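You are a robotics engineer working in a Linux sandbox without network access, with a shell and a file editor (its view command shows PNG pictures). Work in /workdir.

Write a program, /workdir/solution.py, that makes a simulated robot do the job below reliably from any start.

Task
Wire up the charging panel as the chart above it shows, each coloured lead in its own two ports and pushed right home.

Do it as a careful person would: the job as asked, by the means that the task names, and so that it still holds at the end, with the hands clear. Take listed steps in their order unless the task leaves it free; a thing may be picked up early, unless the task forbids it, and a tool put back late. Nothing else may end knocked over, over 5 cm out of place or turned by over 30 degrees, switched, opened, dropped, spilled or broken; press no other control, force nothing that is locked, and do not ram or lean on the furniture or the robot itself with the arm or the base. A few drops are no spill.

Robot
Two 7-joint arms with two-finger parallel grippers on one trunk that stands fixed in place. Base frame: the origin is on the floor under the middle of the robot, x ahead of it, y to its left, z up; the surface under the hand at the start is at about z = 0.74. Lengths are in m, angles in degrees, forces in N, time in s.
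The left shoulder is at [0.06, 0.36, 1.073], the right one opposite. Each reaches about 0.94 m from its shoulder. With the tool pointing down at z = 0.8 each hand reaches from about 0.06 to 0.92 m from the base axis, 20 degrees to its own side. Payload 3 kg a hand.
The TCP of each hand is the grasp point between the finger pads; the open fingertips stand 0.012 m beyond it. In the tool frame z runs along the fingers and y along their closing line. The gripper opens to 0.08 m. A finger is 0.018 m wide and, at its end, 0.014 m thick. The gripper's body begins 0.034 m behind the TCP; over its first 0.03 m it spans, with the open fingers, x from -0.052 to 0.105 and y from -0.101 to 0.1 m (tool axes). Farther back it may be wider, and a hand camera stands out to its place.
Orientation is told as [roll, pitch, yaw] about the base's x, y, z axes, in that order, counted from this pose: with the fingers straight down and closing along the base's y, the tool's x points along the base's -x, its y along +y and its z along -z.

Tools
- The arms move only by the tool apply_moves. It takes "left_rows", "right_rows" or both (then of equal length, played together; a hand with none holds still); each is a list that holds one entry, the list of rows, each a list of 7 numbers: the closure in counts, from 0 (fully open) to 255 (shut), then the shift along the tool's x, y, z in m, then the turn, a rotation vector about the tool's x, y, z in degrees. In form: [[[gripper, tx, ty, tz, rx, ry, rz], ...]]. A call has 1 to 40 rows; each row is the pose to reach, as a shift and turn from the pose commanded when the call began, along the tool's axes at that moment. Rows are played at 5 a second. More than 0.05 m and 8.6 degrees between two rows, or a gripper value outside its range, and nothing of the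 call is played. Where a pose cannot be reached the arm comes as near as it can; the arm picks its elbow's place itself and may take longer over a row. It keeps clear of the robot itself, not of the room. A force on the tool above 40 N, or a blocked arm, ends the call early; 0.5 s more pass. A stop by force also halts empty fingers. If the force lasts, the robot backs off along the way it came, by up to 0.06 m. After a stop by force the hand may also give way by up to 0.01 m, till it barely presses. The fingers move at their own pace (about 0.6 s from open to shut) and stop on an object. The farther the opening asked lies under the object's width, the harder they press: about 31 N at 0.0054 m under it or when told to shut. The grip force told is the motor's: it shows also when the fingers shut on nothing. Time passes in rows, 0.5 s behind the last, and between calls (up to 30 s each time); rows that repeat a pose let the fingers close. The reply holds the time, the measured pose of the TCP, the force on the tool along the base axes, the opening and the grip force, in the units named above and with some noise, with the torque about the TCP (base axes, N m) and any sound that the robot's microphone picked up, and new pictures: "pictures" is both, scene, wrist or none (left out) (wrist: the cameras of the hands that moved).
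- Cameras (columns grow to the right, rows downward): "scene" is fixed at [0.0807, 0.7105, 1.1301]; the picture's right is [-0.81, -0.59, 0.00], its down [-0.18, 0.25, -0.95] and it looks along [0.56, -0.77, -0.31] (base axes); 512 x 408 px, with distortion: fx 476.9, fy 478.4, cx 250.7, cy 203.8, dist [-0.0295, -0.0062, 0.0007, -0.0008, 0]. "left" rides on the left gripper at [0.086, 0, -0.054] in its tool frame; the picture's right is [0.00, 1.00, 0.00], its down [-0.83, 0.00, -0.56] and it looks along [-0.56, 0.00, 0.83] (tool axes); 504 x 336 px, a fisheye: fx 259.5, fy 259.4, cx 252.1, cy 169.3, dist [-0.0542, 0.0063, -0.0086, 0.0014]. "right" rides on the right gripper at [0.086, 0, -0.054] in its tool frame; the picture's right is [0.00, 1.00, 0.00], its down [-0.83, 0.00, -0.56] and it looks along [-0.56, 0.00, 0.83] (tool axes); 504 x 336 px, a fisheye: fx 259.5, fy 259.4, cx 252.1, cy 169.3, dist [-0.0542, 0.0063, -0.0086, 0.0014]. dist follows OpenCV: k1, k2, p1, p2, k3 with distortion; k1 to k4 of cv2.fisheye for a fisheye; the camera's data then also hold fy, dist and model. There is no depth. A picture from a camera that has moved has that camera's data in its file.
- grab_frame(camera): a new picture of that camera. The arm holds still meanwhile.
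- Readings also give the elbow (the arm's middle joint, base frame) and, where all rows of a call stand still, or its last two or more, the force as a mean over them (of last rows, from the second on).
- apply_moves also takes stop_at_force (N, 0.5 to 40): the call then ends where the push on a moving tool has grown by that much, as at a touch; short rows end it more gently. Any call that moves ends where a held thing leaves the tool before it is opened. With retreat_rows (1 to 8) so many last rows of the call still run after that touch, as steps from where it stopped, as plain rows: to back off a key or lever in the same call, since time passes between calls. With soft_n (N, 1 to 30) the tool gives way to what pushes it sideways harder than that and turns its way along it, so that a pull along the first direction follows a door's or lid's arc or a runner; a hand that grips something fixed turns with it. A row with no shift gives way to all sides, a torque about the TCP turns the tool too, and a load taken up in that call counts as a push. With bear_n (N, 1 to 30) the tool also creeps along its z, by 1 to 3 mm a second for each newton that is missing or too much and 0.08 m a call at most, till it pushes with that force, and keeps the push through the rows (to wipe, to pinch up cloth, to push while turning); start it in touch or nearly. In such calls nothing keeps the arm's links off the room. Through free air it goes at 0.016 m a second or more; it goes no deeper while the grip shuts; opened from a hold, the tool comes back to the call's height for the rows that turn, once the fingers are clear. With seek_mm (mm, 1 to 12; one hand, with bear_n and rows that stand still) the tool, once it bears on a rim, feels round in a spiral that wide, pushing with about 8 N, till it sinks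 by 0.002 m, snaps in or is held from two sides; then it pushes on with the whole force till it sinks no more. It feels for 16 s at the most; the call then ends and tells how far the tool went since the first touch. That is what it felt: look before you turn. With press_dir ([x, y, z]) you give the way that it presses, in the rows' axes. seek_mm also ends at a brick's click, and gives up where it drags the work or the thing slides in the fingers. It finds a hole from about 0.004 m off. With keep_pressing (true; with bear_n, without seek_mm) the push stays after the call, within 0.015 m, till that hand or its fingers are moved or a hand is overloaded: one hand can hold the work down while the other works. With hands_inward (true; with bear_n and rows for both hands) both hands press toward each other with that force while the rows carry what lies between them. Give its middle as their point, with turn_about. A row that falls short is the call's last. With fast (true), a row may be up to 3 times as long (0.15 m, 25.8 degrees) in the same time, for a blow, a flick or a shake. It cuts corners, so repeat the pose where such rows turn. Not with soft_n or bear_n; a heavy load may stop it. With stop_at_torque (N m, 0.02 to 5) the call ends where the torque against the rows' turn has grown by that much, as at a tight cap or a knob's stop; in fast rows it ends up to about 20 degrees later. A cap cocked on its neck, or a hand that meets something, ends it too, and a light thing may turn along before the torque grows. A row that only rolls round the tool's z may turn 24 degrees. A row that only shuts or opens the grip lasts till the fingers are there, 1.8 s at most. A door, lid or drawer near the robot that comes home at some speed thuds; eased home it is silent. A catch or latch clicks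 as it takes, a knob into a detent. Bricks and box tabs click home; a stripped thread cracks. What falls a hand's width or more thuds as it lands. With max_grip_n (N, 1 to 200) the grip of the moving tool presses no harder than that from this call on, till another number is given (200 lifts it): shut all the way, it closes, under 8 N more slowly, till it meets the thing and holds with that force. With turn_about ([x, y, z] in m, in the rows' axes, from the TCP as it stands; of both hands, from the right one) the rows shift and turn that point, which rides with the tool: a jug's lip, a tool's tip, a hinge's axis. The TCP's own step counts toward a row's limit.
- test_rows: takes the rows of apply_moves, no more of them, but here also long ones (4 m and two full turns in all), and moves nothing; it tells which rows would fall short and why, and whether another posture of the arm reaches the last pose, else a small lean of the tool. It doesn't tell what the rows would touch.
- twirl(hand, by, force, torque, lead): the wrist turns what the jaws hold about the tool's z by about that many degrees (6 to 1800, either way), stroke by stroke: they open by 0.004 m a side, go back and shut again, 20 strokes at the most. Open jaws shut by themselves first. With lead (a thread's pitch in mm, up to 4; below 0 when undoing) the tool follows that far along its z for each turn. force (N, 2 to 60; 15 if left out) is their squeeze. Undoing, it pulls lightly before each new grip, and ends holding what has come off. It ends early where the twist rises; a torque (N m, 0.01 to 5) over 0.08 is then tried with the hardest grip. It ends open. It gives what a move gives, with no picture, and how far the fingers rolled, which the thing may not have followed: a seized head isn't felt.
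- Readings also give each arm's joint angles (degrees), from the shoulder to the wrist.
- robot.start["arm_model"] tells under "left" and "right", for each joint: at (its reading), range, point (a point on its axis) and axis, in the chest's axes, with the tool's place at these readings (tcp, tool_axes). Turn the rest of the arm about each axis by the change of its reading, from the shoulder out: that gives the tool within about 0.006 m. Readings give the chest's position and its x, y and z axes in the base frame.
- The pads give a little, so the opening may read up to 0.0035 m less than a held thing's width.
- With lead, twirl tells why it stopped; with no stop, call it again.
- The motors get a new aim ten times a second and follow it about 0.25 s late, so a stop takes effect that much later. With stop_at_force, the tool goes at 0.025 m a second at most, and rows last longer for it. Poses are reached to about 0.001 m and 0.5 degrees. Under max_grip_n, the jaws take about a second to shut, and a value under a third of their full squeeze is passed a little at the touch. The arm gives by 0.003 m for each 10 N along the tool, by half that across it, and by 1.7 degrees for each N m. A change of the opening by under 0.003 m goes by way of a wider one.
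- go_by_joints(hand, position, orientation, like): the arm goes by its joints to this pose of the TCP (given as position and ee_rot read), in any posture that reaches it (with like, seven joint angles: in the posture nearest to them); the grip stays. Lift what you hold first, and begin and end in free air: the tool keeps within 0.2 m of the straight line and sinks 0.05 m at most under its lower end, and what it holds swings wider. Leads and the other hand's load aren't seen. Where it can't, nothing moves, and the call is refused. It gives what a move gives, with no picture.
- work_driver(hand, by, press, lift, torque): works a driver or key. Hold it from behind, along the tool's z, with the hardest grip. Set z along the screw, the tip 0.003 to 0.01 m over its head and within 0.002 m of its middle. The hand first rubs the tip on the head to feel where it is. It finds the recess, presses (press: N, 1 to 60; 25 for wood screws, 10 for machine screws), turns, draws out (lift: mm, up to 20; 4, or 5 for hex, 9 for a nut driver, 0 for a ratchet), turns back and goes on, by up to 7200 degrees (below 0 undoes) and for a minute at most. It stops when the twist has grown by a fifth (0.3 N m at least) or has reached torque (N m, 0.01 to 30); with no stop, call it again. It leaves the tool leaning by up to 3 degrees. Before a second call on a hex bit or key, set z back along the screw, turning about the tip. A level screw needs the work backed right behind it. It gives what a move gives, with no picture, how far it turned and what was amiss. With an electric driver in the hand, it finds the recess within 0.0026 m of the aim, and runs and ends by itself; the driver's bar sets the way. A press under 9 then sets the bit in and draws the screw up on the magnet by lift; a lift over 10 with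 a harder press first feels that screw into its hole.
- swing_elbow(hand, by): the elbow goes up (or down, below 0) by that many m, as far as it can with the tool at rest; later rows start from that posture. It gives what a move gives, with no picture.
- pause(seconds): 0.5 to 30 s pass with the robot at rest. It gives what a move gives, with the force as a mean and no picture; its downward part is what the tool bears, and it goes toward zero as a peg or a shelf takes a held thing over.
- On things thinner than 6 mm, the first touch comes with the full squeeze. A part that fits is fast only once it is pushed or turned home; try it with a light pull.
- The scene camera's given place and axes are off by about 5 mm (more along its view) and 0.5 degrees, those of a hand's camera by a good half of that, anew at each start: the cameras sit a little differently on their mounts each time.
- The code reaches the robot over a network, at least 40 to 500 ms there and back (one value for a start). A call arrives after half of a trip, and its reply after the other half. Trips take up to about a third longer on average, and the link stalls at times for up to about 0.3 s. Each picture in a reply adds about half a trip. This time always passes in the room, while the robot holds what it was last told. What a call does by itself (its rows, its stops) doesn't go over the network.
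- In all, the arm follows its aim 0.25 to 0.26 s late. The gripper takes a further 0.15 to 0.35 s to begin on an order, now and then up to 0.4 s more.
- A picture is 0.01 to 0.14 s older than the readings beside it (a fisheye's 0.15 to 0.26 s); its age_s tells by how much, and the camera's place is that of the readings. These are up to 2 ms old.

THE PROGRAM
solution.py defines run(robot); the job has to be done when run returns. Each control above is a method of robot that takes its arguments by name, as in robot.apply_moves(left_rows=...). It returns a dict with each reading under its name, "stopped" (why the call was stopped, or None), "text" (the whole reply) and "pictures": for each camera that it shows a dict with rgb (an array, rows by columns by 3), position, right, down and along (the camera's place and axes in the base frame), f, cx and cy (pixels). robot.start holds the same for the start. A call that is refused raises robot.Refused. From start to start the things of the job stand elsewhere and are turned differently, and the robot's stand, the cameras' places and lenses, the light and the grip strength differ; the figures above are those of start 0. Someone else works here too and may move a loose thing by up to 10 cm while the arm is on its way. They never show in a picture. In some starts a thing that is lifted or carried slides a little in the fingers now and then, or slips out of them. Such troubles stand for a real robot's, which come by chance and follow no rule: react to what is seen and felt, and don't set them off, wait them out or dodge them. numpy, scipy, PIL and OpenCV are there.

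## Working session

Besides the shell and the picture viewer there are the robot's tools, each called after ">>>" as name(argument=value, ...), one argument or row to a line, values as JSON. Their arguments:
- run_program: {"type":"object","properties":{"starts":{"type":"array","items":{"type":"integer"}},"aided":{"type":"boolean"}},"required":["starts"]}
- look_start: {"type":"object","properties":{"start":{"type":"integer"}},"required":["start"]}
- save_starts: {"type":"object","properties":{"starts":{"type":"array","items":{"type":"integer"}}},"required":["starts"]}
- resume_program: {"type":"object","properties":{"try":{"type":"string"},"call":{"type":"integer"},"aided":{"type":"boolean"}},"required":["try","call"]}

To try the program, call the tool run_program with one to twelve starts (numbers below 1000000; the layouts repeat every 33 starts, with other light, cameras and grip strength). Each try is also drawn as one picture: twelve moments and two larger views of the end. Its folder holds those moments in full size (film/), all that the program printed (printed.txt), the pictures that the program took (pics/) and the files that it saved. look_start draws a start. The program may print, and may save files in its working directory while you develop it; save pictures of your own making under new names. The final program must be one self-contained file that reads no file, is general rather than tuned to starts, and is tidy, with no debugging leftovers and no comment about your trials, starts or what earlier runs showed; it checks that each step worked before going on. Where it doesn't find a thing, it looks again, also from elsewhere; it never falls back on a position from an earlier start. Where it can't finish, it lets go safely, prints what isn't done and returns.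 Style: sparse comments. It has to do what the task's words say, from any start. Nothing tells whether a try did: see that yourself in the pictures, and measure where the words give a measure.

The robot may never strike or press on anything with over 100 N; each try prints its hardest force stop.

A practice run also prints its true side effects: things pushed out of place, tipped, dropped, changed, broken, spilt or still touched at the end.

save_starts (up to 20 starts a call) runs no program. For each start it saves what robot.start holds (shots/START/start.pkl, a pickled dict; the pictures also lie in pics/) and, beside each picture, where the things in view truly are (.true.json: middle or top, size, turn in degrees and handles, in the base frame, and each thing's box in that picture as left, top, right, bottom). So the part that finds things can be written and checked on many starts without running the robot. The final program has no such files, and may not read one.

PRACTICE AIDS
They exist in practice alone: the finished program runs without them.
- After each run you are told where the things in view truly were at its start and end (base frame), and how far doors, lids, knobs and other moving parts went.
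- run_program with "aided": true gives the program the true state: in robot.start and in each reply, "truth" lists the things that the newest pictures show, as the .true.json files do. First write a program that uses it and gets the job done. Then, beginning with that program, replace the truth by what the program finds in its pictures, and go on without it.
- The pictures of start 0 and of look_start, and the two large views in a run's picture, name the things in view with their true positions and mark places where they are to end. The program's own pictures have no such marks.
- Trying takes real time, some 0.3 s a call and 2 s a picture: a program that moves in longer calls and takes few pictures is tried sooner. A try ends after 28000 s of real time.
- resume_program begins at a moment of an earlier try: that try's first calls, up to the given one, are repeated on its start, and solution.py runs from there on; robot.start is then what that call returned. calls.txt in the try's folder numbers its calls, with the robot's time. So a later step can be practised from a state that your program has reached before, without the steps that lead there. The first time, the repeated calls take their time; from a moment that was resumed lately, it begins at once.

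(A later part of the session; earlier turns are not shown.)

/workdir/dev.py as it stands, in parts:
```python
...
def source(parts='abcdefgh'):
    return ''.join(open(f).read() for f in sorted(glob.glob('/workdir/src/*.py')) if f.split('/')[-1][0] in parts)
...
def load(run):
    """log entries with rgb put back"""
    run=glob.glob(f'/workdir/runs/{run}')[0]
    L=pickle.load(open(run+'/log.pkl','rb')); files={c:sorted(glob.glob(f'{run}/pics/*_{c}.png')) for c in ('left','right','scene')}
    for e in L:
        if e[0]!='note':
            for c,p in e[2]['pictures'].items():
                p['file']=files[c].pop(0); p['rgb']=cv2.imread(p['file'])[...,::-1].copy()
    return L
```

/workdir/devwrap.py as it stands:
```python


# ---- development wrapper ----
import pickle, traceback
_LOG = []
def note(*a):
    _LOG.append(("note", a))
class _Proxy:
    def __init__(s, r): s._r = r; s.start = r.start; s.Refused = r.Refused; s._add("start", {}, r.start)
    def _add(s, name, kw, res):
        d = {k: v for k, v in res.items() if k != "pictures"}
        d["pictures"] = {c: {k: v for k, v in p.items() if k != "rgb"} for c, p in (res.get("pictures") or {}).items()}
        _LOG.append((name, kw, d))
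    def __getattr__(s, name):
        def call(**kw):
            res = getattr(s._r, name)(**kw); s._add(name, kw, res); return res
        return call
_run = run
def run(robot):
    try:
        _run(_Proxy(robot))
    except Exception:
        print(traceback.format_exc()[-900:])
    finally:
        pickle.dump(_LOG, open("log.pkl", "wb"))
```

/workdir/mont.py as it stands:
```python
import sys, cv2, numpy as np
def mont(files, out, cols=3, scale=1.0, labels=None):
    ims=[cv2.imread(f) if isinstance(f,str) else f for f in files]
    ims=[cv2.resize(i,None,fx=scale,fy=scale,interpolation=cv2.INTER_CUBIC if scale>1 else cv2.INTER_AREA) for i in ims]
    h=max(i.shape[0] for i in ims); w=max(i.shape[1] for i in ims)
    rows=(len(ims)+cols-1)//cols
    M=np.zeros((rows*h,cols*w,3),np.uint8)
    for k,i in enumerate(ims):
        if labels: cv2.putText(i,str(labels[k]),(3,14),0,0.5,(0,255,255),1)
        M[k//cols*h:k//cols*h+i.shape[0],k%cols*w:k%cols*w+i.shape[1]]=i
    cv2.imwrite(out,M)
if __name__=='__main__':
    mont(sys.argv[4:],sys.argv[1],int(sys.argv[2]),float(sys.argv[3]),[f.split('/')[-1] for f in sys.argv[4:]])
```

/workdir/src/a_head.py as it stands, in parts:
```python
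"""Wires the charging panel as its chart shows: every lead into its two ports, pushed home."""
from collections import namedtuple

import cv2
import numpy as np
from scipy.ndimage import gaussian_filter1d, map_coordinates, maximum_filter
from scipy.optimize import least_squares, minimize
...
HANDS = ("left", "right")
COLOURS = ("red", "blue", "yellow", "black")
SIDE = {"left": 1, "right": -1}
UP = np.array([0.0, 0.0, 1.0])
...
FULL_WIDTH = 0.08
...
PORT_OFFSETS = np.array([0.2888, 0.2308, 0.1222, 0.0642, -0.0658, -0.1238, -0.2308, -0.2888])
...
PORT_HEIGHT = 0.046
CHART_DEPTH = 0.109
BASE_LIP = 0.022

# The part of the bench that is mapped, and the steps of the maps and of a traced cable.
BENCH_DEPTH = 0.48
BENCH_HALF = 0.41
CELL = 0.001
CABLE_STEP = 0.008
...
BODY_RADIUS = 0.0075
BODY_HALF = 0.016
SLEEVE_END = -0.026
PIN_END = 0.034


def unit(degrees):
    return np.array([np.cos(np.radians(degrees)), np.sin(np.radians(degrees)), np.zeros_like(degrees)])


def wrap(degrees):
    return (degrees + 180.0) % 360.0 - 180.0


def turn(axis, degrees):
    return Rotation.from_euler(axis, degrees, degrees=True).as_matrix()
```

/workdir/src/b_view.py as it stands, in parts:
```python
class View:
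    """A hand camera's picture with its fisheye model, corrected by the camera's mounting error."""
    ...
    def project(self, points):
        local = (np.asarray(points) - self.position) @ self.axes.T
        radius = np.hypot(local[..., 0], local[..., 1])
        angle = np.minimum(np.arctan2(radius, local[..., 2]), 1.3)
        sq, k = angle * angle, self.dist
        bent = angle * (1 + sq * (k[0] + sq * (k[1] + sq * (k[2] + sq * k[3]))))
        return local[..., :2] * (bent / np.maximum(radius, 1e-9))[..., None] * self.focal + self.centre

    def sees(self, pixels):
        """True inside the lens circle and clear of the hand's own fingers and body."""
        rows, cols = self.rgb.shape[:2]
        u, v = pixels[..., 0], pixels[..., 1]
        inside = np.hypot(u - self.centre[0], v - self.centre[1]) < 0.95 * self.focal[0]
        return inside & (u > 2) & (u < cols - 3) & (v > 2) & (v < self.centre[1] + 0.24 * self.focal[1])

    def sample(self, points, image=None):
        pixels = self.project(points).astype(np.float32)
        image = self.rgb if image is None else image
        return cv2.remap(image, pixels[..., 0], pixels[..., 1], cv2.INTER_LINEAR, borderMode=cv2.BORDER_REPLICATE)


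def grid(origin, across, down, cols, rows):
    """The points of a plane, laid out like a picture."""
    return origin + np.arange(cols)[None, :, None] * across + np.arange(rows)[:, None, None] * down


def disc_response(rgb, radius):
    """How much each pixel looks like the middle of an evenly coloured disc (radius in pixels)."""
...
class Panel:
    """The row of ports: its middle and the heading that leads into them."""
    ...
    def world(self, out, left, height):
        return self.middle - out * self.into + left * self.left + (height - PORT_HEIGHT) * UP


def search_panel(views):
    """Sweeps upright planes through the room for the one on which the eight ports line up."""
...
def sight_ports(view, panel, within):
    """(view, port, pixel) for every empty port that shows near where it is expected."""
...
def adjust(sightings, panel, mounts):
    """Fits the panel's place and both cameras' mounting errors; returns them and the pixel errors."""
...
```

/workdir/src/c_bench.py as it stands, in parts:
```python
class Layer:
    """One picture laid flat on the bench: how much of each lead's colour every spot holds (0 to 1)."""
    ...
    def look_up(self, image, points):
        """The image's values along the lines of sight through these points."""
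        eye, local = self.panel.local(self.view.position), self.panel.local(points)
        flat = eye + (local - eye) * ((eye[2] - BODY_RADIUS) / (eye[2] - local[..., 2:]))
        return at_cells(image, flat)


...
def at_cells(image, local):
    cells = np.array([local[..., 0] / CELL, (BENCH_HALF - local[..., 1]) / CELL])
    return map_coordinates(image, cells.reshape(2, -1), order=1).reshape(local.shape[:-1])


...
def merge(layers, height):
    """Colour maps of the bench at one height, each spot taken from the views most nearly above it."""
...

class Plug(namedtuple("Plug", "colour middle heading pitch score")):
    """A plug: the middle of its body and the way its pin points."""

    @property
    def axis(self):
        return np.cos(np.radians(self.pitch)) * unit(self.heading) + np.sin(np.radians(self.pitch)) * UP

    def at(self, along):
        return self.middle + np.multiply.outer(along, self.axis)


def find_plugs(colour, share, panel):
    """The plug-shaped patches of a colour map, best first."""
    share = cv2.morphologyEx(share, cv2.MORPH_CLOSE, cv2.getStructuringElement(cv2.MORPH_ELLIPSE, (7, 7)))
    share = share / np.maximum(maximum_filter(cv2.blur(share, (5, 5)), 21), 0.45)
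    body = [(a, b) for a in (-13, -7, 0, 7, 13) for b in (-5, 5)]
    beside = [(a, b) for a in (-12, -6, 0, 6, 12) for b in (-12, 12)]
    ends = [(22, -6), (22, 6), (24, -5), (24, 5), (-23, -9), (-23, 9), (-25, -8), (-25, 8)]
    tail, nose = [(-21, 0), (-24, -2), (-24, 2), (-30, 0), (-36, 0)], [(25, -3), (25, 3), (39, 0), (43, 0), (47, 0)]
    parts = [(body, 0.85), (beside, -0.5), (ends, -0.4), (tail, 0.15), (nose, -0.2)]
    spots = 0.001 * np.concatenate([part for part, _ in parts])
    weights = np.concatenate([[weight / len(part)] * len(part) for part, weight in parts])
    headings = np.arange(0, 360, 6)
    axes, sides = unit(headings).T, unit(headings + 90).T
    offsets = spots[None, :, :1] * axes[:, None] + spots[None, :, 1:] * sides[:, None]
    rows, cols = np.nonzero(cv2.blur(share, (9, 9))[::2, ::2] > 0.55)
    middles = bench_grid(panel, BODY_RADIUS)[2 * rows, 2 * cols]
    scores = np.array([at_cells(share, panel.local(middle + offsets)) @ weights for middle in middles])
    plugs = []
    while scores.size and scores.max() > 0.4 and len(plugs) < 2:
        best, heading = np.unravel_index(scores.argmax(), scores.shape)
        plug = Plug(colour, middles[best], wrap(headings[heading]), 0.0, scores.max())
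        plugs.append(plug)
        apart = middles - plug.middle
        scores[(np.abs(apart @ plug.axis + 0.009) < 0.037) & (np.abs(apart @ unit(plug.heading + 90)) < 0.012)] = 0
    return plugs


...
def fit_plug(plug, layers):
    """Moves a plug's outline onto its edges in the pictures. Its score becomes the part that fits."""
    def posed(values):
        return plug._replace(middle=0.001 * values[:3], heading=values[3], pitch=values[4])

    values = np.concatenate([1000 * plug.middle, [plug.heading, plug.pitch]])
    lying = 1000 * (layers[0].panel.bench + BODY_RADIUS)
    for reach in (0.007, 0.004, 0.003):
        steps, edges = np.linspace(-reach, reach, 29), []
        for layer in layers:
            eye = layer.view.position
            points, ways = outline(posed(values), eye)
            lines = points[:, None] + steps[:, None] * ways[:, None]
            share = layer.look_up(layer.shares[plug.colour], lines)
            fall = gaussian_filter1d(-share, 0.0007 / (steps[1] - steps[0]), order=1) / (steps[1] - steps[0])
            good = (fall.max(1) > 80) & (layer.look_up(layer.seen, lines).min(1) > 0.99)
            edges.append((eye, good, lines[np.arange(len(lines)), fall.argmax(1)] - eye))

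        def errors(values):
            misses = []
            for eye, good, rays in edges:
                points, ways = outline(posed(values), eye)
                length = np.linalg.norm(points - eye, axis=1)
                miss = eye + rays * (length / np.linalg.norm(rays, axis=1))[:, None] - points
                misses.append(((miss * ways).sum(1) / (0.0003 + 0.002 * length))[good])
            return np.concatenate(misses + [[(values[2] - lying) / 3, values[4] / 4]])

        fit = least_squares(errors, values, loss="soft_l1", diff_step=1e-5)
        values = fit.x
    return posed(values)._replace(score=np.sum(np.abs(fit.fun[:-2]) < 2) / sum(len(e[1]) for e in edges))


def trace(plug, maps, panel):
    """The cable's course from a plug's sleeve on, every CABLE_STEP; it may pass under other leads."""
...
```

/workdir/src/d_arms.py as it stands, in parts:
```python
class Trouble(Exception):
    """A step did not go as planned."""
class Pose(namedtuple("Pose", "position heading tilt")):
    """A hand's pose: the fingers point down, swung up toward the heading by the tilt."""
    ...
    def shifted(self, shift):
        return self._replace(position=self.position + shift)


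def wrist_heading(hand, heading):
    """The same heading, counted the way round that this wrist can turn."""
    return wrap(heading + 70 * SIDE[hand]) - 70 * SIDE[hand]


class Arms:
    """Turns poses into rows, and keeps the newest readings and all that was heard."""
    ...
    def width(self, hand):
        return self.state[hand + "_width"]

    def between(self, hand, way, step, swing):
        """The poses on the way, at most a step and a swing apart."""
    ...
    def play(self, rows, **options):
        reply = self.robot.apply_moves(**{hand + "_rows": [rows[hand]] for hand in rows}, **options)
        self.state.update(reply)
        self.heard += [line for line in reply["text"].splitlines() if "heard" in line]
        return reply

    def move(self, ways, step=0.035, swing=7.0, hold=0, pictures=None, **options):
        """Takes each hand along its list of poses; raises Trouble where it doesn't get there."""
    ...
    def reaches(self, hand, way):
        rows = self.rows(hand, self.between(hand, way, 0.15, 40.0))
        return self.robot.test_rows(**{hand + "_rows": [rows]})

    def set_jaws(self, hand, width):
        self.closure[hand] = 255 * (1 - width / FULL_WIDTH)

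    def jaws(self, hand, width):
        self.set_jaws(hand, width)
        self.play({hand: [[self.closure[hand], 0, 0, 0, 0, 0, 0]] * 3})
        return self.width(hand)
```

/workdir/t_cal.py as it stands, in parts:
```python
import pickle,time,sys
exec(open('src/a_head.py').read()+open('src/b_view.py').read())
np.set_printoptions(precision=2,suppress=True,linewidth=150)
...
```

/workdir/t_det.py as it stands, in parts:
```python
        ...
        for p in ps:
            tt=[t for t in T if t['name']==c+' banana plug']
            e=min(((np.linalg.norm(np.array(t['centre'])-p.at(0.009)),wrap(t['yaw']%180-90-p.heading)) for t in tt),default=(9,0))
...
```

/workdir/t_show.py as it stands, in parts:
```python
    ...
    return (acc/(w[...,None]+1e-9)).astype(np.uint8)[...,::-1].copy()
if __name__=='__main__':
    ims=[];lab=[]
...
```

```bash
cd /workdir && python3 - <<'E'
s=open('src/c_bench.py').read()
# plugs lie level: no pitch
a=s.index('class Plug(');b=s.index('def find_plugs')
s=s[:a]+'''class Plug(namedtuple("Plug", "colour middle heading score")):
    """A plug: the middle of its body and the way its pin points."""

    @property
    def axis(self):
        return unit(self.heading)

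    def at(self, along):
        return self.middle + np.multiply.outer(along, self.axis)


'''+s[b:]
s=s.replace("wrap(headings[heading]), 0.0, scores.max())","wrap(headings[heading]), scores.max())")
s=s.replace("scores.max() > 0.4 and","scores.max() > 0.5 and")
s=s.replace("heading=values[3], pitch=values[4])","heading=values[3])").replace("[plug.heading, plug.pitch]","[plug.heading]")
s=s.replace("[[(values[2] - lying) / 3, values[4] / 4]]","[[(values[2] - lying) / 2]]").replace("fit.fun[:-2]","fit.fun[:-1]")
s=s.replace('''    lying = 1000 *''','''    layers = [layer for layer in layers if layer.look_up(layer.seen, plug.at([-0.025, 0.025])).min() > 0.99]
    if not layers:
        return plug._replace(score=0.0)
    lying = 1000 *''')
s=s.replace("    def posed(values):\n","\n    def posed(values):\n") if False else s
s=s.replace('''            good = (fall.max(1) > 80) & (layer.look_up(layer.seen, lines).min(1) > 0.99)
            edges.append((eye, good,''','''            edges.append((eye, fall.max(1) > 80,''')
s=s.replace('''        fit = least_squares(errors, values, loss="soft_l1", diff_step=1e-5)''','''        fit = least_squares(errors, values, loss="soft_l1")''')
open('src/c_bench.py','w').write(s)

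s=open('src/a_head.py').read()
s=s.replace("import gaussian_filter1d,","import distance_transform_edt, gaussian_filter1d,")
s=s.replace("CHART_DEPTH = 0.109\n","CHART_DEPTH = 0.109\nCHART_HEIGHT = 0.289\nCHART_OFFSETS = np.array([0.168, 0.125, 0.069, 0.026, -0.03, -0.073, -0.129, -0.172])\nBOX_HEIGHT = 0.145\n")
s=s.replace("PIN_END = 0.034\n",'''PIN_END = 0.034

# Plugs are gripped at the back with a tilted hand, which keeps its body off the boxes when they are home.
TILT = 28.0
GRIP_BACK = 0.0125
PLUG_JAWS = 0.027
CABLE_JAWS = 0.018
FINGER = 0.014
TIP_HEIGHT = {0.0: 0.0123, TILT: 0.015}
TRAVEL_HEIGHT = 0.2
WORK_HALF = 0.43
''')
open('src/a_head.py','w').write(s)

s=open('src/b_view.py').read()
s+='''

def read_chart(view, panel):
    """Each colour's two ports, from the row of dots on the chart; None unless every colour shows twice."""
    step = 0.002
    plane = grid(panel.world(-CHART_DEPTH, 0.23, CHART_HEIGHT + 0.04), -step * panel.left, -step * UP, 230, 75)
    rgb = view.sample(plane)
    response = maximum_filter(disc_response(rgb, 0.008 / step) * view.sees(view.project(plane)), 3)
    shifts = np.round((CHART_OFFSETS[0] - CHART_OFFSETS) / step).astype(int)
    score = sum(response[:40, s:230 - shifts[-1] + s] for s in shifts)
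    row, col = np.unravel_index(score.argmax(), score.shape)
    paper = np.percentile(rgb[row + 12:, col:col + shifts[-1]], 70, axis=(0, 1))
    dots = cv2.blur(rgb, (3, 3))[row, col + shifts] / paper
    inks = np.array([[0.85, 0.2, 0.2], [0.22, 0.42, 0.85], [0.98, 0.82, 0.2], [0.15, 0.15, 0.15]])
    misses = np.linalg.norm(dots[:, None] - inks, axis=2)
    chart = {colour: tuple(np.flatnonzero(misses.argmin(1) == i).tolist()) for i, colour in enumerate(COLOURS)}
    return chart if misses.min(1).max() < 0.35 and all(len(ports) == 2 for ports in chart.values()) else None
'''
open('src/b_view.py','w').write(s)

s=open('src/d_arms.py').read()
s=s.replace('''        rows = self.rows(hand, self.between(hand, way, 0.15, 40.0))
        return self.robot.test_rows(**{hand + "_rows": [rows]})
''','''        rows = self.rows(hand, self.between(hand, way, 0.15, 40.0))
        try:
            return "every row is in reach" in self.robot.test_rows(**{hand + "_rows": [rows]})["text"]
        except self.robot.Refused:
            return False
''')
s+='''
    def settle(self, hand, pose):
        """Lowers the fingers from just over a pose until their tips touch."""
        self.move({hand: [pose.shifted(0.006 * UP)]}, step=0.006, hold=1, stop_at_force=8)
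        rows = self.rows(hand, self.between(hand, [pose.shifted(-0.003 * UP)], 0.001, 1.0))
        self.play({hand: rows}, stop_at_force=3)

    def grip(self, hand):
        self.closure[hand] = 255.0
        self.play({hand: self.rows(hand, [self.pose(hand).shifted(0.0006 * UP)] * 4)})
        return self.width(hand)

    def press(self, hand, direction, force, **options):
        """Pushes along a direction; tells whether something snapped home."""
        before = len(self.heard)
        self.play({hand: [[self.closure[hand], 0, 0, 0, 0, 0, 0]] * 5}, bear_n=force,
                  press_dir=(self.axes(hand).T @ direction).tolist(), **options)
        return any("snap" in sound for sound in self.heard[before:])
'''
open('src/d_arms.py','w').write(s)
E
cat > src/e_scene.py <<'E'


def hand_points():
    """Points on the hand's body, its camera and the wrist, in tool axes."""
    body = [(x, y, z) for x in (-0.032, 0.032) for y in np.linspace(-0.101, 0.101, 9) for z in (-0.034, -0.07, -0.11)]
    parts = [(x, y, z) for x in (-0.052, 0.105) for y in (-0.022, 0.022) for z in (-0.045, -0.08)]
    wrist = [(*(0.06 * unit(angle)[:2]), z) for angle in range(0, 360, 45) for z in (-0.16, -0.28)]
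    return np.array(body + parts + wrist)


HAND_POINTS = hand_points()


def heading_of(direction):
    return np.degrees(np.arctan2(direction[1], direction[0]))


def lay_cable(start, start_way, ends, end_ways, length):
    """Roughly how a cable of this length lies from one sleeve to each of many, and how hard it is bent."""
    t = np.linspace(0, 1, 33)[:, None]
    fixed = (1 - t) ** 2 * (1 + 2 * t) * start + t ** 2 * (3 - 2 * t) * ends[:, None]
    bulge = 3 * (1 - t) ** 2 * t * start_way + 3 * (1 - t) * t ** 2 * end_ways[:, None]
    handle = np.full((len(ends), 1, 1), length / 2)
    for halving in range(2, 9):
        too_long = np.linalg.norm(np.diff(fixed + handle * bulge, axis=1), axis=2).sum(1) > length
        handle += np.where(too_long, -1, 1)[:, None, None] * length / 2 ** halving
    courses = fixed + handle * bulge
    steps = np.diff(courses, axis=1)
    bends = np.radians(wrap(np.diff(heading_of(steps.T).T, axis=1)))
    return courses, length * (bends ** 2 / (np.linalg.norm(steps[:, 1:], axis=2) + 1e-4)).sum(1)


class Scene:
    """What one survey shows: the plugged ports, the loose plugs, their cables and the room between them."""

    def __init__(self, layers, chart, tried):
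        self.panel = panel = layers[0].panel
        self.chart = chart
        self.plugged = {port for colour, ports in chart.items() for port in ports
                        if port in tried and self.in_port(layers, colour, port)}
        bodies, self.maps = merge(layers, BODY_RADIUS), merge(layers, 0.003)
        self.loose = {}
        for colour, ports in chart.items():
            found = find_plugs(colour, bodies[colour], panel)[:len(set(ports) - self.plugged)]
            self.loose[colour] = sorted((fit_plug(plug, layers) for plug in found),
                                        key=lambda plug: -panel.local(plug.middle)[1])
        self.anything = np.max(list(self.maps.values()), axis=0)

    def in_port(self, layers, colour, port):
        """Whether a sleeve and cable of this colour stand out from the port."""
        points = self.panel.ports[port] + grid(-0.042 * self.panel.into, 0.001 * self.panel.left, -0.003 * self.panel.into,
                                               17, 6) - 0.008 * self.panel.left
        layer = min(layers, key=lambda layer: np.linalg.norm(layer.view.position - self.panel.ports[port]))
        return layer.look_up(layer.shares[colour], points).max(1).mean() > 0.4

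    def course(self, plug):
        return trace(plug, self.maps, self.panel)

    def cable_length(self, colour):
        """The length between the sleeves, where the cable can be followed from one to the other."""
        if len(self.loose[colour]) == 2:
            first, second = self.loose[colour]
            gaps = np.linalg.norm(self.course(first) - second.at(SLEEVE_END), axis=1)
            if len(gaps) > 25 and gaps[25:].min() < 0.01:
                return CABLE_STEP * (25 + gaps[25:].argmin())
        return None

    def others(self, plug):
        return [other for plugs in self.loose.values() for other in plugs if other is not plug]

    def room(self, colours):
        """A map of the distance to the nearest lead of these colours."""
        taken = np.max([self.maps[colour] for colour in colours] + [np.zeros_like(self.anything)], axis=0) > 0.4
        taken[0, 0] = True
        return CELL * distance_transform_edt(~taken)

    def crowding(self, middle, heading, inner, jaws):
        """How much of any lead lies where the fingers would come down beside this spot."""
        across = np.arange(inner, jaws / 2 + FINGER + 0.002, 0.002)
        spots = (middle + np.linspace(-0.013, 0.013, 14)[:, None, None] * unit(heading)
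                 + np.concatenate([across, -across])[:, None] * unit(heading + 90))
        return np.count_nonzero(at_cells(self.anything, self.panel.local(spots)) > 0.4)

    def lying_over(self, plug, length):
        """(distance from the sleeve, colour) wherever another lead lies on top of this plug or its cable."""
        course = np.vstack([plug.at(np.arange(BODY_HALF, SLEEVE_END, -CABLE_STEP)), self.course(plug)])
        along = np.arange(0, min(len(course) - 1, (length + BODY_HALF - SLEEVE_END) / CABLE_STEP), 0.25)
        local = self.panel.local(np.array([np.interp(along, np.arange(len(course)), c) for c in course.T]).T)
        own = at_cells(self.maps[plug.colour], local)
        return [(CABLE_STEP * step + SLEEVE_END - BODY_HALF, colour) for colour in COLOURS if colour != plug.colour
                for step in along[at_cells(self.maps[colour], local) > np.maximum(own + 0.15, 0.45)]]

    def is_clear(self, *poses):
        """Whether the hand keeps off the boxes, the chart, the plugged ports and what stands beside the panel."""
        out, left, height = self.panel.local(np.vstack([p.position + HAND_POINTS @ p.axes.T for p in poses])).T
        hits = (out < 0.001) & (height < BOX_HEIGHT) | (out < 0.02 - CHART_DEPTH)
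        hits |= (np.abs(left) > WORK_HALF) & (height < BOX_HEIGHT)
        for port in self.plugged:
            hits |= (out < 0.048) & (height < PORT_HEIGHT + 0.011) & (np.abs(left - PORT_OFFSETS[port]) < 0.022)
        return not hits.any()
E
cat > src/f_job.py <<'E'


class Job:
    def __init__(self, robot):
        self.arms = Arms(robot)
        self.mounts = {hand: np.zeros(6) for hand in HANDS}
        self.panel = self.chart = self.scene = None
        self.lengths = {}
        self.tried, self.home = set(), set()
        self.failures = Counter()

    # Looking

    def look(self, poses):
        reply = self.arms.move({hand: [pose] for hand, pose in poses.items()}, hold=2, pictures="wrist")
        return [View(reply["pictures"][hand], hand, self.mounts[hand]) for hand in poses]

    def look_with_both(self, out, left, height, heading=0.0, tilt=0.0):
        return self.look({hand: Pose(self.panel.world(out, SIDE[hand] * left, height), self.panel.heading + heading, tilt)
                          for hand in HANDS})

    def park(self):
        self.arms.move({hand: [Pose(np.array([0.45, 0.5 * SIDE[hand], 1.06]), 0.0, 0.0)] for hand in HANDS}, step=0.045)

    def calibrate(self, views, within):
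        sightings = [sighting for view in views for sighting in sight_ports(view, self.panel, within)]
        if len(sightings) < 6:
            raise Trouble("too few ports in sight")
        self.panel, self.mounts, _ = adjust(sightings, self.panel, self.mounts)

    def find_panel(self):
        for x, y, z, tilt in ((0.52, 0.22, 1.02, 35), (0.56, 0.16, 0.98, 28), (0.5, 0.28, 1.04, 25)):
            try:
                views = self.look({hand: Pose(np.array([x, y * SIDE[hand], z]), 0.0, tilt) for hand in HANDS})
                score, self.panel = search_panel(views)
                if score < 0.2:
                    continue
                self.calibrate(views, 0.012)
                views += self.look_with_both(0.15, 0.19, 0.21)
                self.calibrate(views, 0.012)
                views += self.look_with_both(0.13, 0.19, 0.14, 22, 22) + self.look_with_both(0.13, 0.19, 0.14, -22, 22)
                self.calibrate(views, 0.012)
                self.calibrate(views, 0.004)
                note("cal", [*self.panel.middle, self.panel.heading], self.mounts)  # dev
                return
            except Trouble:
                continue
        raise Trouble("the panel's ports were not found")

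    def find_chart(self):
        for out, left, height, tilt in ((0.16, 0.17, 0.42, 35), (0.2, 0.15, 0.45, 35), (0.13, 0.2, 0.44, 30)):
            for view in self.look_with_both(out, left, height, tilt=tilt):
                self.chart = read_chart(view, self.panel)
                if self.chart:
                    self.lengths = {colour: self.span(colour) + 0.15 for colour in self.chart}
                    return
        raise Trouble("the chart could not be read")

    def survey(self):
        """Maps the bench from above, from other places too while a plug is missing, and parks the hands."""
        for hand in HANDS:
            self.arms.set_jaws(hand, FULL_WIDTH)
        for left, height in ((0.19, 0.25), (0.26, 0.22), (0.14, 0.29)):
            note("survey", set(self.tried))  # dev
            views = self.look_with_both(0.07, left, height, tilt=-8) + self.look_with_both(0.19, left, height, tilt=-36)
            self.scene = Scene([Layer(view, self.panel) for view in views], self.chart, self.tried)
            if len(self.scene.plugged) + sum(map(len, self.scene.loose.values())) == len(PORT_OFFSETS):
                break
        self.home &= self.scene.plugged
        for colour in self.chart:
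            self.lengths[colour] = self.scene.cable_length(colour) or self.lengths[colour]
        self.park()

    # Planning

    def span(self, colour):
        return np.ptp(PORT_OFFSETS[list(self.chart[colour])])

    def is_short(self, colour):
        return self.span(colour) < 0.2

    def free_ports(self, colour):
        return [port for port in self.chart[colour] if port not in self.scene.plugged]

    def port_for(self, plug):
        """Left plug to left port, so that the lead doesn't cross itself."""
        ports, plugs = self.free_ports(plug.colour), self.scene.loose[plug.colour]
        if len(plugs) == len(ports):
            return ports[plug is not plugs[0]]
        return min(ports, key=lambda port: np.linalg.norm(self.panel.ports[port] - plug.middle))

    def in_way_of(self, colour, points, margin):
        """Whether these points lie where this lead will be laid."""
        out, left, _ = np.moveaxis(self.panel.local(points), -1, 0)
        aside = np.abs(left - PORT_OFFSETS[list(self.chart[colour])].mean()) - self.span(colour) / 2
        return (aside < margin) & (out < (0.25 if self.is_short(colour) else 0.2) + margin)

    def blockers(self, colour):
        """Other leads' loose plugs that this lead would bury, or that lie on it by their cables."""
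        scene, half = self.scene, self.lengths[colour] / 2
        over = {other for plug in scene.loose[colour] for _, other in scene.lying_over(plug, half)}
        own = scene.room([colour])
        found = []
        for other, plugs in scene.loose.items():
            if other == colour or not plugs or self.failures["clear", other] > 3:
                continue
            found += [plug for plug in plugs if self.in_way_of(colour, plug.middle, 0.01 if self.is_short(other) else 0.03)]
            if other in over and self.is_short(colour) and len(scene.loose[colour]) == 2:
                nearest = min(plugs, key=lambda plug: at_cells(own, self.panel.local(plug.at([0, -0.05]))).sum())
                found = [nearest] + [plug for plug in found if plug is not nearest]
        return found

    def effort(self, colour):
        return sum(1 + self.is_short(plug.colour) + 2 * bool(self.scene.lying_over(plug, 0.15))
                   for plug in self.blockers(colour))

    def outer_first(self, plugs):
        return sorted(plugs, key=lambda plug: -abs(PORT_OFFSETS[self.port_for(plug)]))

    def step(self):
        """Does the next thing: short leads come before long ones, and each gets a clear place first."""
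        scene = self.scene
        for port in sorted(scene.plugged - self.home):
            return self.push_again(port)
        waiting = [colour for colour in self.chart if scene.loose[colour]]
        if not waiting:
            raise Trouble("a plug is nowhere to be seen")
        colour = min(waiting, key=lambda colour: (self.failures["lead", colour] // 4, not self.is_short(colour),
                                                  len(scene.loose[colour]) * self.is_short(colour), self.effort(colour)))
        self.failures["lead", colour] += 0.5
        for plug in self.blockers(colour):
            self.failures["clear", plug.colour] += 1
            pair = scene.loose[plug.colour]
            outer = len(pair) == 2 and not self.is_short(plug.colour) and plug is self.outer_first(pair)[0]
            if outer and self.plug_in(plug) or self.shift(plug):
                return
        plugs = self.outer_first(scene.loose[colour])
        if self.is_short(colour) and len(plugs) == 2:
            far = max(np.linalg.norm(plug.middle - self.panel.ports[self.port_for(plug)]) for plug in plugs) > 0.19
            if far and self.bring_lead(colour):
                return
        elif self.plug_in(plugs[0]) or self.shift(plugs[0]):
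            return
        if not any(map(self.plug_in, plugs)) and not any(map(self.shift, plugs)):
            self.failures["lead", colour] += 4
            raise Trouble(f"there is no way to take hold of the {colour} lead")

    def hand_for(self, way):
        """The hand that can follow these poses, the nearer one first."""
        leftward = np.mean([pose.position[1] for pose in way]) > 0
        for hand in HANDS if leftward else HANDS[::-1]:
            headings = np.array([pose.heading for pose in way])
            if np.ptp(wrist_heading(hand, headings) - headings) < 1 and self.arms.reaches(hand, way):
                return hand
        return None

    def raised(self, pose, height):
        return pose.shifted((self.panel.bench + height - pose.position[2]) * UP)

    def on_bench(self, point, heading, tilt):
        return self.raised(Pose(point, heading, tilt), TIP_HEIGHT[tilt])

    def at_port(self, port, out):
        height = PORT_HEIGHT - BODY_RADIUS + TIP_HEIGHT[TILT]
        return Pose(self.panel.world(out, PORT_OFFSETS[port], height), self.panel.heading, TILT)

    def way_to_port(self, plug, port):
        """From over a plug down to it, and with it to its port."""
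        grasp = self.on_bench(plug.at(-GRIP_BACK), self.panel.heading + wrap(plug.heading - self.panel.heading), TILT)
        return [self.raised(grasp, TRAVEL_HEIGHT), grasp, self.raised(grasp, 0.078),
                self.raised(self.at_port(port, 0.09), 0.078), self.at_port(port, PIN_END + GRIP_BACK + 0.012),
                self.at_port(port, BODY_HALF + GRIP_BACK)]

    def free_places(self, plug):
        """Places where a plug would lie free, out of the way and easy to pick up, the best first."""
        scene, panel = self.scene, self.panel
        out, left, heading = (values.ravel() for values in np.meshgrid(
            np.arange(0.09, 0.34, 0.02), np.arange(-0.3, 0.31, 0.02), panel.heading + np.arange(-75, 76, 15.0)))
        middles, axes = panel.world(out[:, None], left[:, None], BODY_RADIUS), unit(heading).T
        foreign = [colour for colour in COLOURS if colour != plug.colour]
        waiting = [colour for colour in foreign if scene.loose[colour]]
        spots = panel.local(middles[:, None] + np.array([0.03, 0.01, -0.012, -0.04])[:, None] * axes[:, None])
        cost = 300 * np.maximum([0.015, 0.03, 0.042, 0.032] - at_cells(scene.room(foreign), spots), 0).sum(1)
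        cost += 8 * np.linalg.norm(middles - plug.middle, axis=1) + np.abs(heading - panel.heading) / 90
        cost += 10 * np.maximum(out - 0.24, 0) + 5 * (np.linalg.norm(middles - plug.middle, axis=1) < 0.025)
        for colour in waiting:
            first = self.is_short(colour) or not self.is_short(plug.colour) and not any(map(self.is_short, waiting))
            cost += 20 * first * self.in_way_of(colour, middles, 0.02 if self.is_short(plug.colour) else 0.04)
        for other in scene.others(plug):
            cost += 200 * np.maximum(0.055 - np.linalg.norm(middles - other.middle, axis=1), 0)
        anchor, way, length = self.anchor(plug)
        courses, strain = lay_cable(anchor, way, middles + SLEEVE_END * axes, -axes, length)
        local = panel.local(courses)
        cost += strain / 12 + 100 * (np.linalg.norm(courses[:, -1] - anchor, axis=1) > 0.85 * length)
        cost += 60 * np.maximum(np.abs(local[..., 1]).max(1) - 0.37, 0) + 60 * np.maximum(local[..., 0].max(1) - 0.43, 0)
        cost += 3 * (at_cells(scene.room(waiting), local[:, 16:]).min(1) < 0.012)
        for best in np.argsort(cost)[:60]:
            yield Plug(plug.colour, middles[best], heading[best], cost[best])

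    def anchor(self, plug):
        """The far end of a plug's cable: its place, the way the cable leaves it, and the length from there."""
        length = self.lengths[plug.colour]
        for other in self.scene.others(plug):
            if other.colour == plug.colour:
                return other.at(SLEEVE_END), -other.axis, length
        for port in self.scene.plugged.intersection(self.chart[plug.colour]):
            return self.panel.world(BODY_HALF - SLEEVE_END, PORT_OFFSETS[port], BODY_RADIUS), -self.panel.into, length
        return plug.at(SLEEVE_END - 0.1), -plug.axis, length

    def pinches(self, plug, first, last):
        """(distance from the sleeve, pose) for each free stretch of a plug's cable, the hand either way round."""
        course = self.scene.course(plug)
        if len(self.free_ports(plug.colour)) < 2:
            last = min(last, self.lengths[plug.colour] - 0.13)
        for index in range(round(first / CABLE_STEP), min(round(last / CABLE_STEP) + 1, len(course) - 2)):
            heading = heading_of(course[index - 2] - course[index + 2])
            if not self.scene.crowding(course[index], heading, 0.008, CABLE_JAWS):
                for flip in sorted((0, 180), key=lambda flip: abs(wrap(heading + flip - self.panel.heading))):
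                    pose = self.on_bench(course[index], wrap(heading + flip), 0.0)
                    if self.scene.is_clear(pose):
                        yield index * CABLE_STEP, pose

    # Moving leads by their cables

    def shift(self, plug):
        """Lays a plug in a free place, or else draws it along its cable; False if neither can be done."""
        covered = min([distance for distance, _ in self.scene.lying_over(plug, 0.1)] + [0.1])
        pinches = list(self.pinches(plug, 0.016, covered))[:6]
        places = (place for place in self.free_places(plug) if self.can_take_from(place, self.port_for(plug)))
        for place in islice(places, 4 if pinches else 0):
            for distance, pinch in pinches:
                heading = pinch.heading + wrap(place.heading - plug.heading)
                end = self.raised(Pose(place.at(SLEEVE_END - distance), heading, 0.0), TIP_HEIGHT[0.0] + 0.004)
                lift = (0.04 + distance) * UP
                way = [pinch, pinch.shifted(lift), end.shifted(lift + 0.6 * distance * place.axis), end]
                if self.carry_cable(plug.colour, way):
                    return True
        for distance, pinch in islice(self.pinches(plug, 0.016, 0.3), 8):
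            course = self.scene.course(plug)
            index = round(distance / CABLE_STEP)
            pull = 0.07 * unit(heading_of(course[index + 2] - course[index - 2])) - 0.04 * self.panel.into
            out, left, _ = self.panel.local(pinch.position + pull)
            end = pinch._replace(position=self.panel.world(np.clip(out, 0.15, 0.42), np.clip(left, -0.29, 0.29), 0.018))
            if self.carry_cable(plug.colour, [pinch, self.raised(pinch, 0.022), self.raised(end, 0.022), end]):
                return True
        return False

    def can_take_from(self, plug, port):
        way = self.way_to_port(plug, port)
        return self.scene.is_clear(way[1], way[1].shifted(0.012 * self.panel.into)) and self.hand_for(way) is not None

    def bring_lead(self, colour):
        """Lifts a short lead by its middle and lays it before its ports, pins first."""
        scene, panel, half = self.scene, self.panel, self.lengths[colour] / 2
        middle = PORT_OFFSETS[list(self.chart[colour])].mean()
        room = scene.room([other for other in COLOURS if other != colour])
        landing = np.array([[out, side, 0] for out in (0.09, 0.115, 0.14) for side in (-0.042, 0.042)])
        left = max(middle + np.linspace(-0.03, 0.03, 13), key=lambda left:
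                   min(at_cells(room, landing + [0, left, 0]).min(), 0.05) - 0.2 * abs(left - middle))
        pinches = [pinch for plug in scene.loose[colour] for pinch in self.pinches(plug, half - 0.04, half + 0.04)]
        for _, pinch in sorted(pinches, key=lambda pinch: abs(pinch[0] - half))[:8]:
            heading = pinch.heading + (panel.heading - pinch.heading) % 180 - 90
            hang = half + 0.07
            way = [pinch, self.raised(pinch, hang)] + [Pose(panel.world(out, left, height), heading, 0.0) for out, height in
                                                       ((0.11, hang), (half + 0.055, 0.068), (half + 0.105, 0.018))]
            if self.carry_cable(colour, way):
                return True
        return False

    def carry_cable(self, colour, way):
        """Pinches a cable at the first pose and lets go of it at the last; False if no hand can."""
        arms, above = self.arms, self.raised(way[0], TRAVEL_HEIGHT)
        hand = self.scene.is_clear(*way) and self.hand_for([above] + way)
        if not hand:
            return False
        note("act", "cable", colour, hand, [self.panel.local(pose.position) for pose in way])  # dev
        arms.set_jaws(hand, CABLE_JAWS)
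        arms.move({hand: [above]}, step=0.045, swing=8)
        layer = Layer(self.look({hand: self.raised(way[0], 0.08)})[0], self.panel)
        pinch = self.onto_cable(layer, colour, way[0])
        arms.move({hand: [pinch.shifted(0.022 * UP)]}, step=0.02)
        arms.settle(hand, pinch)
        if not 0.001 < arms.grip(hand) < 0.0055:
            raise Trouble(f"the {colour} cable is not between the fingers")
        arms.move({hand: way[1:3]}, step=0.02, swing=6, hold=2)
        if arms.width(hand) < 0.001:
            raise Trouble(f"the {colour} cable slipped away")
        arms.move({hand: way[3:-1] + [way[-1].shifted(0.012 * UP)]}, step=0.015)
        arms.move({hand: way[-1:]}, step=0.004, stop_at_force=6)
        self.release(hand, CABLE_JAWS)
        return True

    def onto_cable(self, layer, colour, pinch):
        """Centres a pinch on the cable in a close picture."""
        side, offsets = unit(pinch.heading + 90), np.linspace(-0.008, 0.008, 33)
        lines = (self.raised(pinch, 0.003).position + offsets[:, None, None] * side
                 + np.linspace(-0.008, 0.008, 9)[:, None] * unit(pinch.heading))
        share = gaussian_filter1d(layer.look_up(layer.shares[colour], lines).mean(1), 3)
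        if share.max() < 0.35:
            raise Trouble(f"the {colour} cable is no longer there")
        return pinch.shifted(offsets[share.argmax()] * side)

    def release(self, hand, width):
        self.arms.jaws(hand, width)
        self.arms.move({hand: [self.arms.pose(hand).shifted(0.03 * UP)]}, step=0.012)
        self.arms.move({hand: [self.raised(self.arms.pose(hand), TRAVEL_HEIGHT)]})

    # Plugging in

    def plug_in(self, plug):
        """Picks a plug up and pushes it into its port; False if it can't be gripped as it lies."""
        arms, scene, port = self.arms, self.scene, self.port_for(plug)
        way = self.way_to_port(plug, port)
        if self.failures["grip", port] >= 2:
            self.failures["grip", port] = 0
            return False
        if scene.crowding(plug.at(-0.01), plug.heading, 0.013, PLUG_JAWS) or scene.lying_over(plug, 0.03):
            return False
        hand = scene.is_clear(*way[1:4]) and self.hand_for(way)
        if not hand:
            return False
        note("act", "plug", plug.colour, hand, port)  # dev
        self.failures["grip", port] += 1
        arms.set_jaws(hand, PLUG_JAWS)
        arms.move({hand: way[:1]}, step=0.045, swing=8)
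        views = self.look({hand: self.raised(way[1], 0.12)}) + self.look({hand: self.raised(way[1], 0.065)})
        seen = fit_plug(plug, [Layer(view, self.panel) for view in views])
        note("fit", plug, seen)  # dev
        if seen.score < 0.6 or np.linalg.norm(seen.middle - plug.middle) > 0.008:
            raise Trouble(f"the {plug.colour} plug is not where it was")
        way = self.way_to_port(seen, port)
        arms.move({hand: [way[1].shifted(0.022 * UP)]}, step=0.02)
        arms.settle(hand, way[1])
        if not 0.0115 < arms.grip(hand) < 0.016:
            raise Trouble(f"the {plug.colour} plug is not square between the fingers")
        held = arms.pose(hand)
        ready = way[4].shifted((held.position - way[1].position) @ UP * UP)
        arms.move({hand: way[2:4]}, step=0.02, swing=6)
        arms.move({hand: [ready]}, step=0.012, hold=1)
        self.tried.add(port)
        if not self.enter(hand, port, ready):
            arms.move({hand: [ready, way[3], way[2], held.shifted(0.003 * UP)]}, step=0.015, swing=6)
            raise Trouble(f"the {plug.colour} plug did not go in")
        self.failures["grip", port] = 0
        self.release(hand, PLUG_JAWS)
        return True

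    def depth(self, hand):
        """How far the held plug still is from home, if it sits in the fingers as it was gripped."""
        return self.panel.local(self.arms.pose(hand).position)[0] - BODY_HALF - GRIP_BACK

    def enter(self, hand, port, ready):
        """Feels the pin into its port and pushes; False if it found no hole."""
        arms = self.arms
        for spiral in (5, 9):
            if arms.width(hand) < 0.008:
                raise Trouble("the plug slipped away")
            arms.move({hand: [ready]}, step=0.006, hold=1)
            snapped = arms.press(hand, self.panel.into, 16, seek_mm=spiral)
            note("press", snapped, self.depth(hand))  # dev
            if not snapped and self.depth(hand) < 0.012:
                snapped = arms.press(hand, self.panel.into, 26)
                note("press", snapped, self.depth(hand))  # dev
            if snapped:
                self.home.add(port)
            if snapped or self.depth(hand) < 0.01:
                return True
            arms.move({hand: [arms.pose(hand).shifted(-0.012 * self.panel.into)]}, step=0.006)
        return False

    def push_again(self, port):
        """Takes a fresh grip on a plug that is in its port but was not heard to snap, and pushes it home."""
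        arms, grasp = self.arms, self.at_port(port, BODY_HALF + GRIP_BACK + 0.004)
        hand = self.hand_for([self.raised(grasp, TRAVEL_HEIGHT), grasp])
        if not hand:
            raise Trouble("a port is out of reach")
        note("act", "again", port, hand)  # dev
        arms.set_jaws(hand, PLUG_JAWS)
        arms.move({hand: [self.raised(grasp, TRAVEL_HEIGHT), grasp.shifted(0.025 * UP)]})
        arms.move({hand: [grasp]}, step=0.005, hold=1, stop_at_force=6)
        if arms.grip(hand) < 0.008:
            raise Trouble("the plug is not between the fingers")
        self.failures["push", port] += 1
        snapped = arms.press(hand, self.panel.into, 26)
        note("press", snapped, self.depth(hand))  # dev
        if snapped or self.failures["push", port] > 1:
            self.home.add(port)
        self.release(hand, PLUG_JAWS)

    # The whole job

    def back_off(self):
        """Lowers what a hand still holds, lets go and rises."""
        arms = self.arms
        for hand in HANDS:
            pose = arms.pose(hand)
            out, _, height = self.panel.local(pose.position)
            with suppress(Trouble):
                if arms.closure[hand] == 255 and arms.width(hand) > 0.001 and out > 0.075 and height > 0.025:
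                    arms.move({hand: [self.raised(pose, 0.02)]}, step=0.005, stop_at_force=4)
            with suppress(Trouble):
                if height < TRAVEL_HEIGHT - 0.01 or arms.closure[hand] == 255:
                    self.release(hand, PLUG_JAWS)

    def work(self):
        self.find_panel()
        self.find_chart()
        for _ in range(MOST_STEPS):
            try:
                self.survey()
                if any("pop" in sound for sound in self.arms.heard):
                    self.home.clear()
                self.arms.heard.clear()
                if len(self.home) == len(PORT_OFFSETS):
                    return
                self.step()
            except Trouble as trouble:
                note("trouble", str(trouble))  # dev
                self.back_off()
        raise Trouble("too many steps failed")


def run(robot):
    job = Job(robot)
    try:
        job.work()
        print("All four leads are in their ports and pushed home.")
    except (Trouble, robot.Refused) as trouble:
        with suppress(Trouble, robot.Refused):
            if job.panel:
                job.back_off()
            job.park()
        left = [colour for colour in COLOURS if not job.chart or not job.home.issuperset(job.chart[colour])]
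        print(f"Not done: {', '.join(left)} lead(s); {trouble}.")
E
python3 - <<'E'
s=open('/workdir/src/a_head.py').read()
s=s.replace("from collections import namedtuple\n","from collections import Counter, namedtuple\nfrom contextlib import suppress\nfrom itertools import islice\n").replace("WORK_HALF = 0.43\n","WORK_HALF = 0.43\nMOST_STEPS = 30\n")
open('/workdir/src/a_head.py','w').write(s)
E
cat > build.sh <<'E'
#!/bin/bash
# build.sh dev|final
cd /workdir
if [ "$1" = final ]; then cat src/*.py | grep -v '# dev$' > solution.py; else cat src/*.py devwrap.py > solution.py; fi
python3 -c "import solution"
E
chmod +x build.sh; ./build.sh dev; python3 - <<'E'
from dev import *
exec(source('abc'))
for r in ('008_start3','008_start10'):
    L=load(r); k=[k for k,e in enumerate(L) if e[0]=='note' and e[1][0]=='chart'][0]
    cal=[e[1] for e in L if e[0]=='note' and e[1][0]=='cal'][-1]; P=Panel(*cal[1]); M=cal[2]
    for h in HANDS:
        v=View(L[k+1][2]['pictures'][h],h,M[h]); print(read_chart(v,P))
        d=v.sample(np.array([[P.world(-CHART_DEPTH,o,CHART_HEIGHT) for o in CHART_OFFSETS]]))[0]/v.sample(P.world(-CHART_DEPTH,0.1,0.19)[None,None])[0,0]; print(d[[1,5,0,3]].round(2).tolist())
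E
```

```text
{'red': (1, 2), 'blue': (5, 6), 'yellow': (0, 4), 'black': (3, 7)}
[[0.9100000262260437, 0.20999999344348907, 0.1599999964237213], [0.1899999976158142, 0.3700000047683716, 0.7599999904632568], [1.1100000143051147, 0.9100000262260437, 0.05999999865889549], [0.1899999976158142, 0.17000000178813934, 0.17000000178813934]]
{'red': (1, 2), 'blue': (5, 6), 'yellow': (0, 4), 'black': (3, 7)}
[[0.8799999952316284, 0.41999998688697815, 0.36000001430511475], [0.3100000023841858, 0.4399999976158142, 0.7200000286102295], [1.100000023841858, 0.9800000190734863, 0.49000000953674316], [0.25, 0.25999999046325684, 0.20999999344348907]]
{'red': (1, 2), 'blue': (5, 6), 'yellow': (0, 4), 'black': (3, 7)}
[[0.9300000071525574, 0.20999999344348907, 0.1599999964237213], [0.20000000298023224, 0.38999998569488525, 0.8100000023841858], [1.1100000143051147, 0.8999999761581421, 0.07999999821186066], [0.18000000715255737, 0.18000000715255737, 0.18000000715255737]]
{'red': (1, 2), 'blue': (5, 6), 'yellow': (0, 4), 'black': (3, 7)}
[[0.8399999737739563, 0.3199999928474426, 0.27000001072883606], [0.28999999165534973, 0.4300000071525574, 0.7400000095367432], [1.0499999523162842, 0.8899999856948853, 0.3400000035762787], [0.20999999344348907, 0.2199999988079071, 0.1899999976158142]]
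```

```bash
cd /workdir && cat > t_log.py <<'E'
from dev import *
exec(source('abc'))
def things(r):
    t=r.get('truth') or []
    return t if isinstance(t,list) else t['things']
def summary(run,verbose):
    run=glob.glob(f'runs/{run}')[0]; L=pickle.load(open(run+'/log.pkl','rb')); t=0; n=0; out=[]; last=None; ns=-1
    for e in L:
        if e[0]=='note':
            a=e[1]
            if a[0]=='survey': ns+=1
            elif a[0]=='act':
                if a[1]=='cable': out.append(f'\n #{ns} c{n} t{t:.0f} cable {a[2]} {a[3][0]} {np.round(a[4][0][:2],2)}->{np.round(a[4][-1][:2],2)} h{a[4][1][2]:.2f}')
                else: out.append(f'\n #{ns} c{n} t{t:.0f} '+' '.join(str(x) for x in a[1:]))
            elif a[0]=='press': out.append(f' [{"snap" if a[1] else "no"} {1e3*a[2]:.1f}]')
            elif a[0]=='fit':
                q=Plug(*a[2]); T=[x for x in things(last) if x['name']==q.colour+' banana plug']
                out.append(f' fit{q.score:.2f}')
                if T and verbose:
                    tt=min(T,key=lambda t:np.linalg.norm(t['centre']-q.at(0.009))); d=1e3*(q.at(0.009)-tt['centre'])
                    out.append('(%.1f %.1f %.1f %.0f)'%(d@q.axis,d@unit(q.heading+90),d[2],(q.heading-tt['yaw'])%180-90))
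            elif a[0]!='cal': out.append(' !! '+' '.join(str(x)[:90] for x in a[1:]))
        else:
            n+=e[0]!='start'; r=e[2]; t=r.get('time_s',t)
            if r.get('pictures'): last=r
            st=r.get('stopped') or ''
            if st and 'as much as was asked' not in st: out.append(' <'+st[:70].replace('the force on the tool passed its limit at','F').replace('stopped in ','')[:42]+'>')
            for l in r.get('text','').split('\n'):
                if 'heard' in l and 'snap' not in l: out.append(' {'+l[-25:]+'}')
    print(run[5:],f'{t:.0f}s',open(run+'/printed.txt').read().strip()[-300:],''.join(out))
if __name__=='__main__':
    for a in sys.argv[1:]:
        for r in sorted(glob.glob(f'runs/{a}')): summary(r[5:],True)
E
python3 - <<'E'
s=open('/workdir/src/f_job.py').read()
s=s.replace('note("fit", plug, seen)','note("fit", tuple(plug), tuple(seen))')
open('/workdir/src/f_job.py','w').write(s)
E
./build.sh dev
```

```text
(no output)
```

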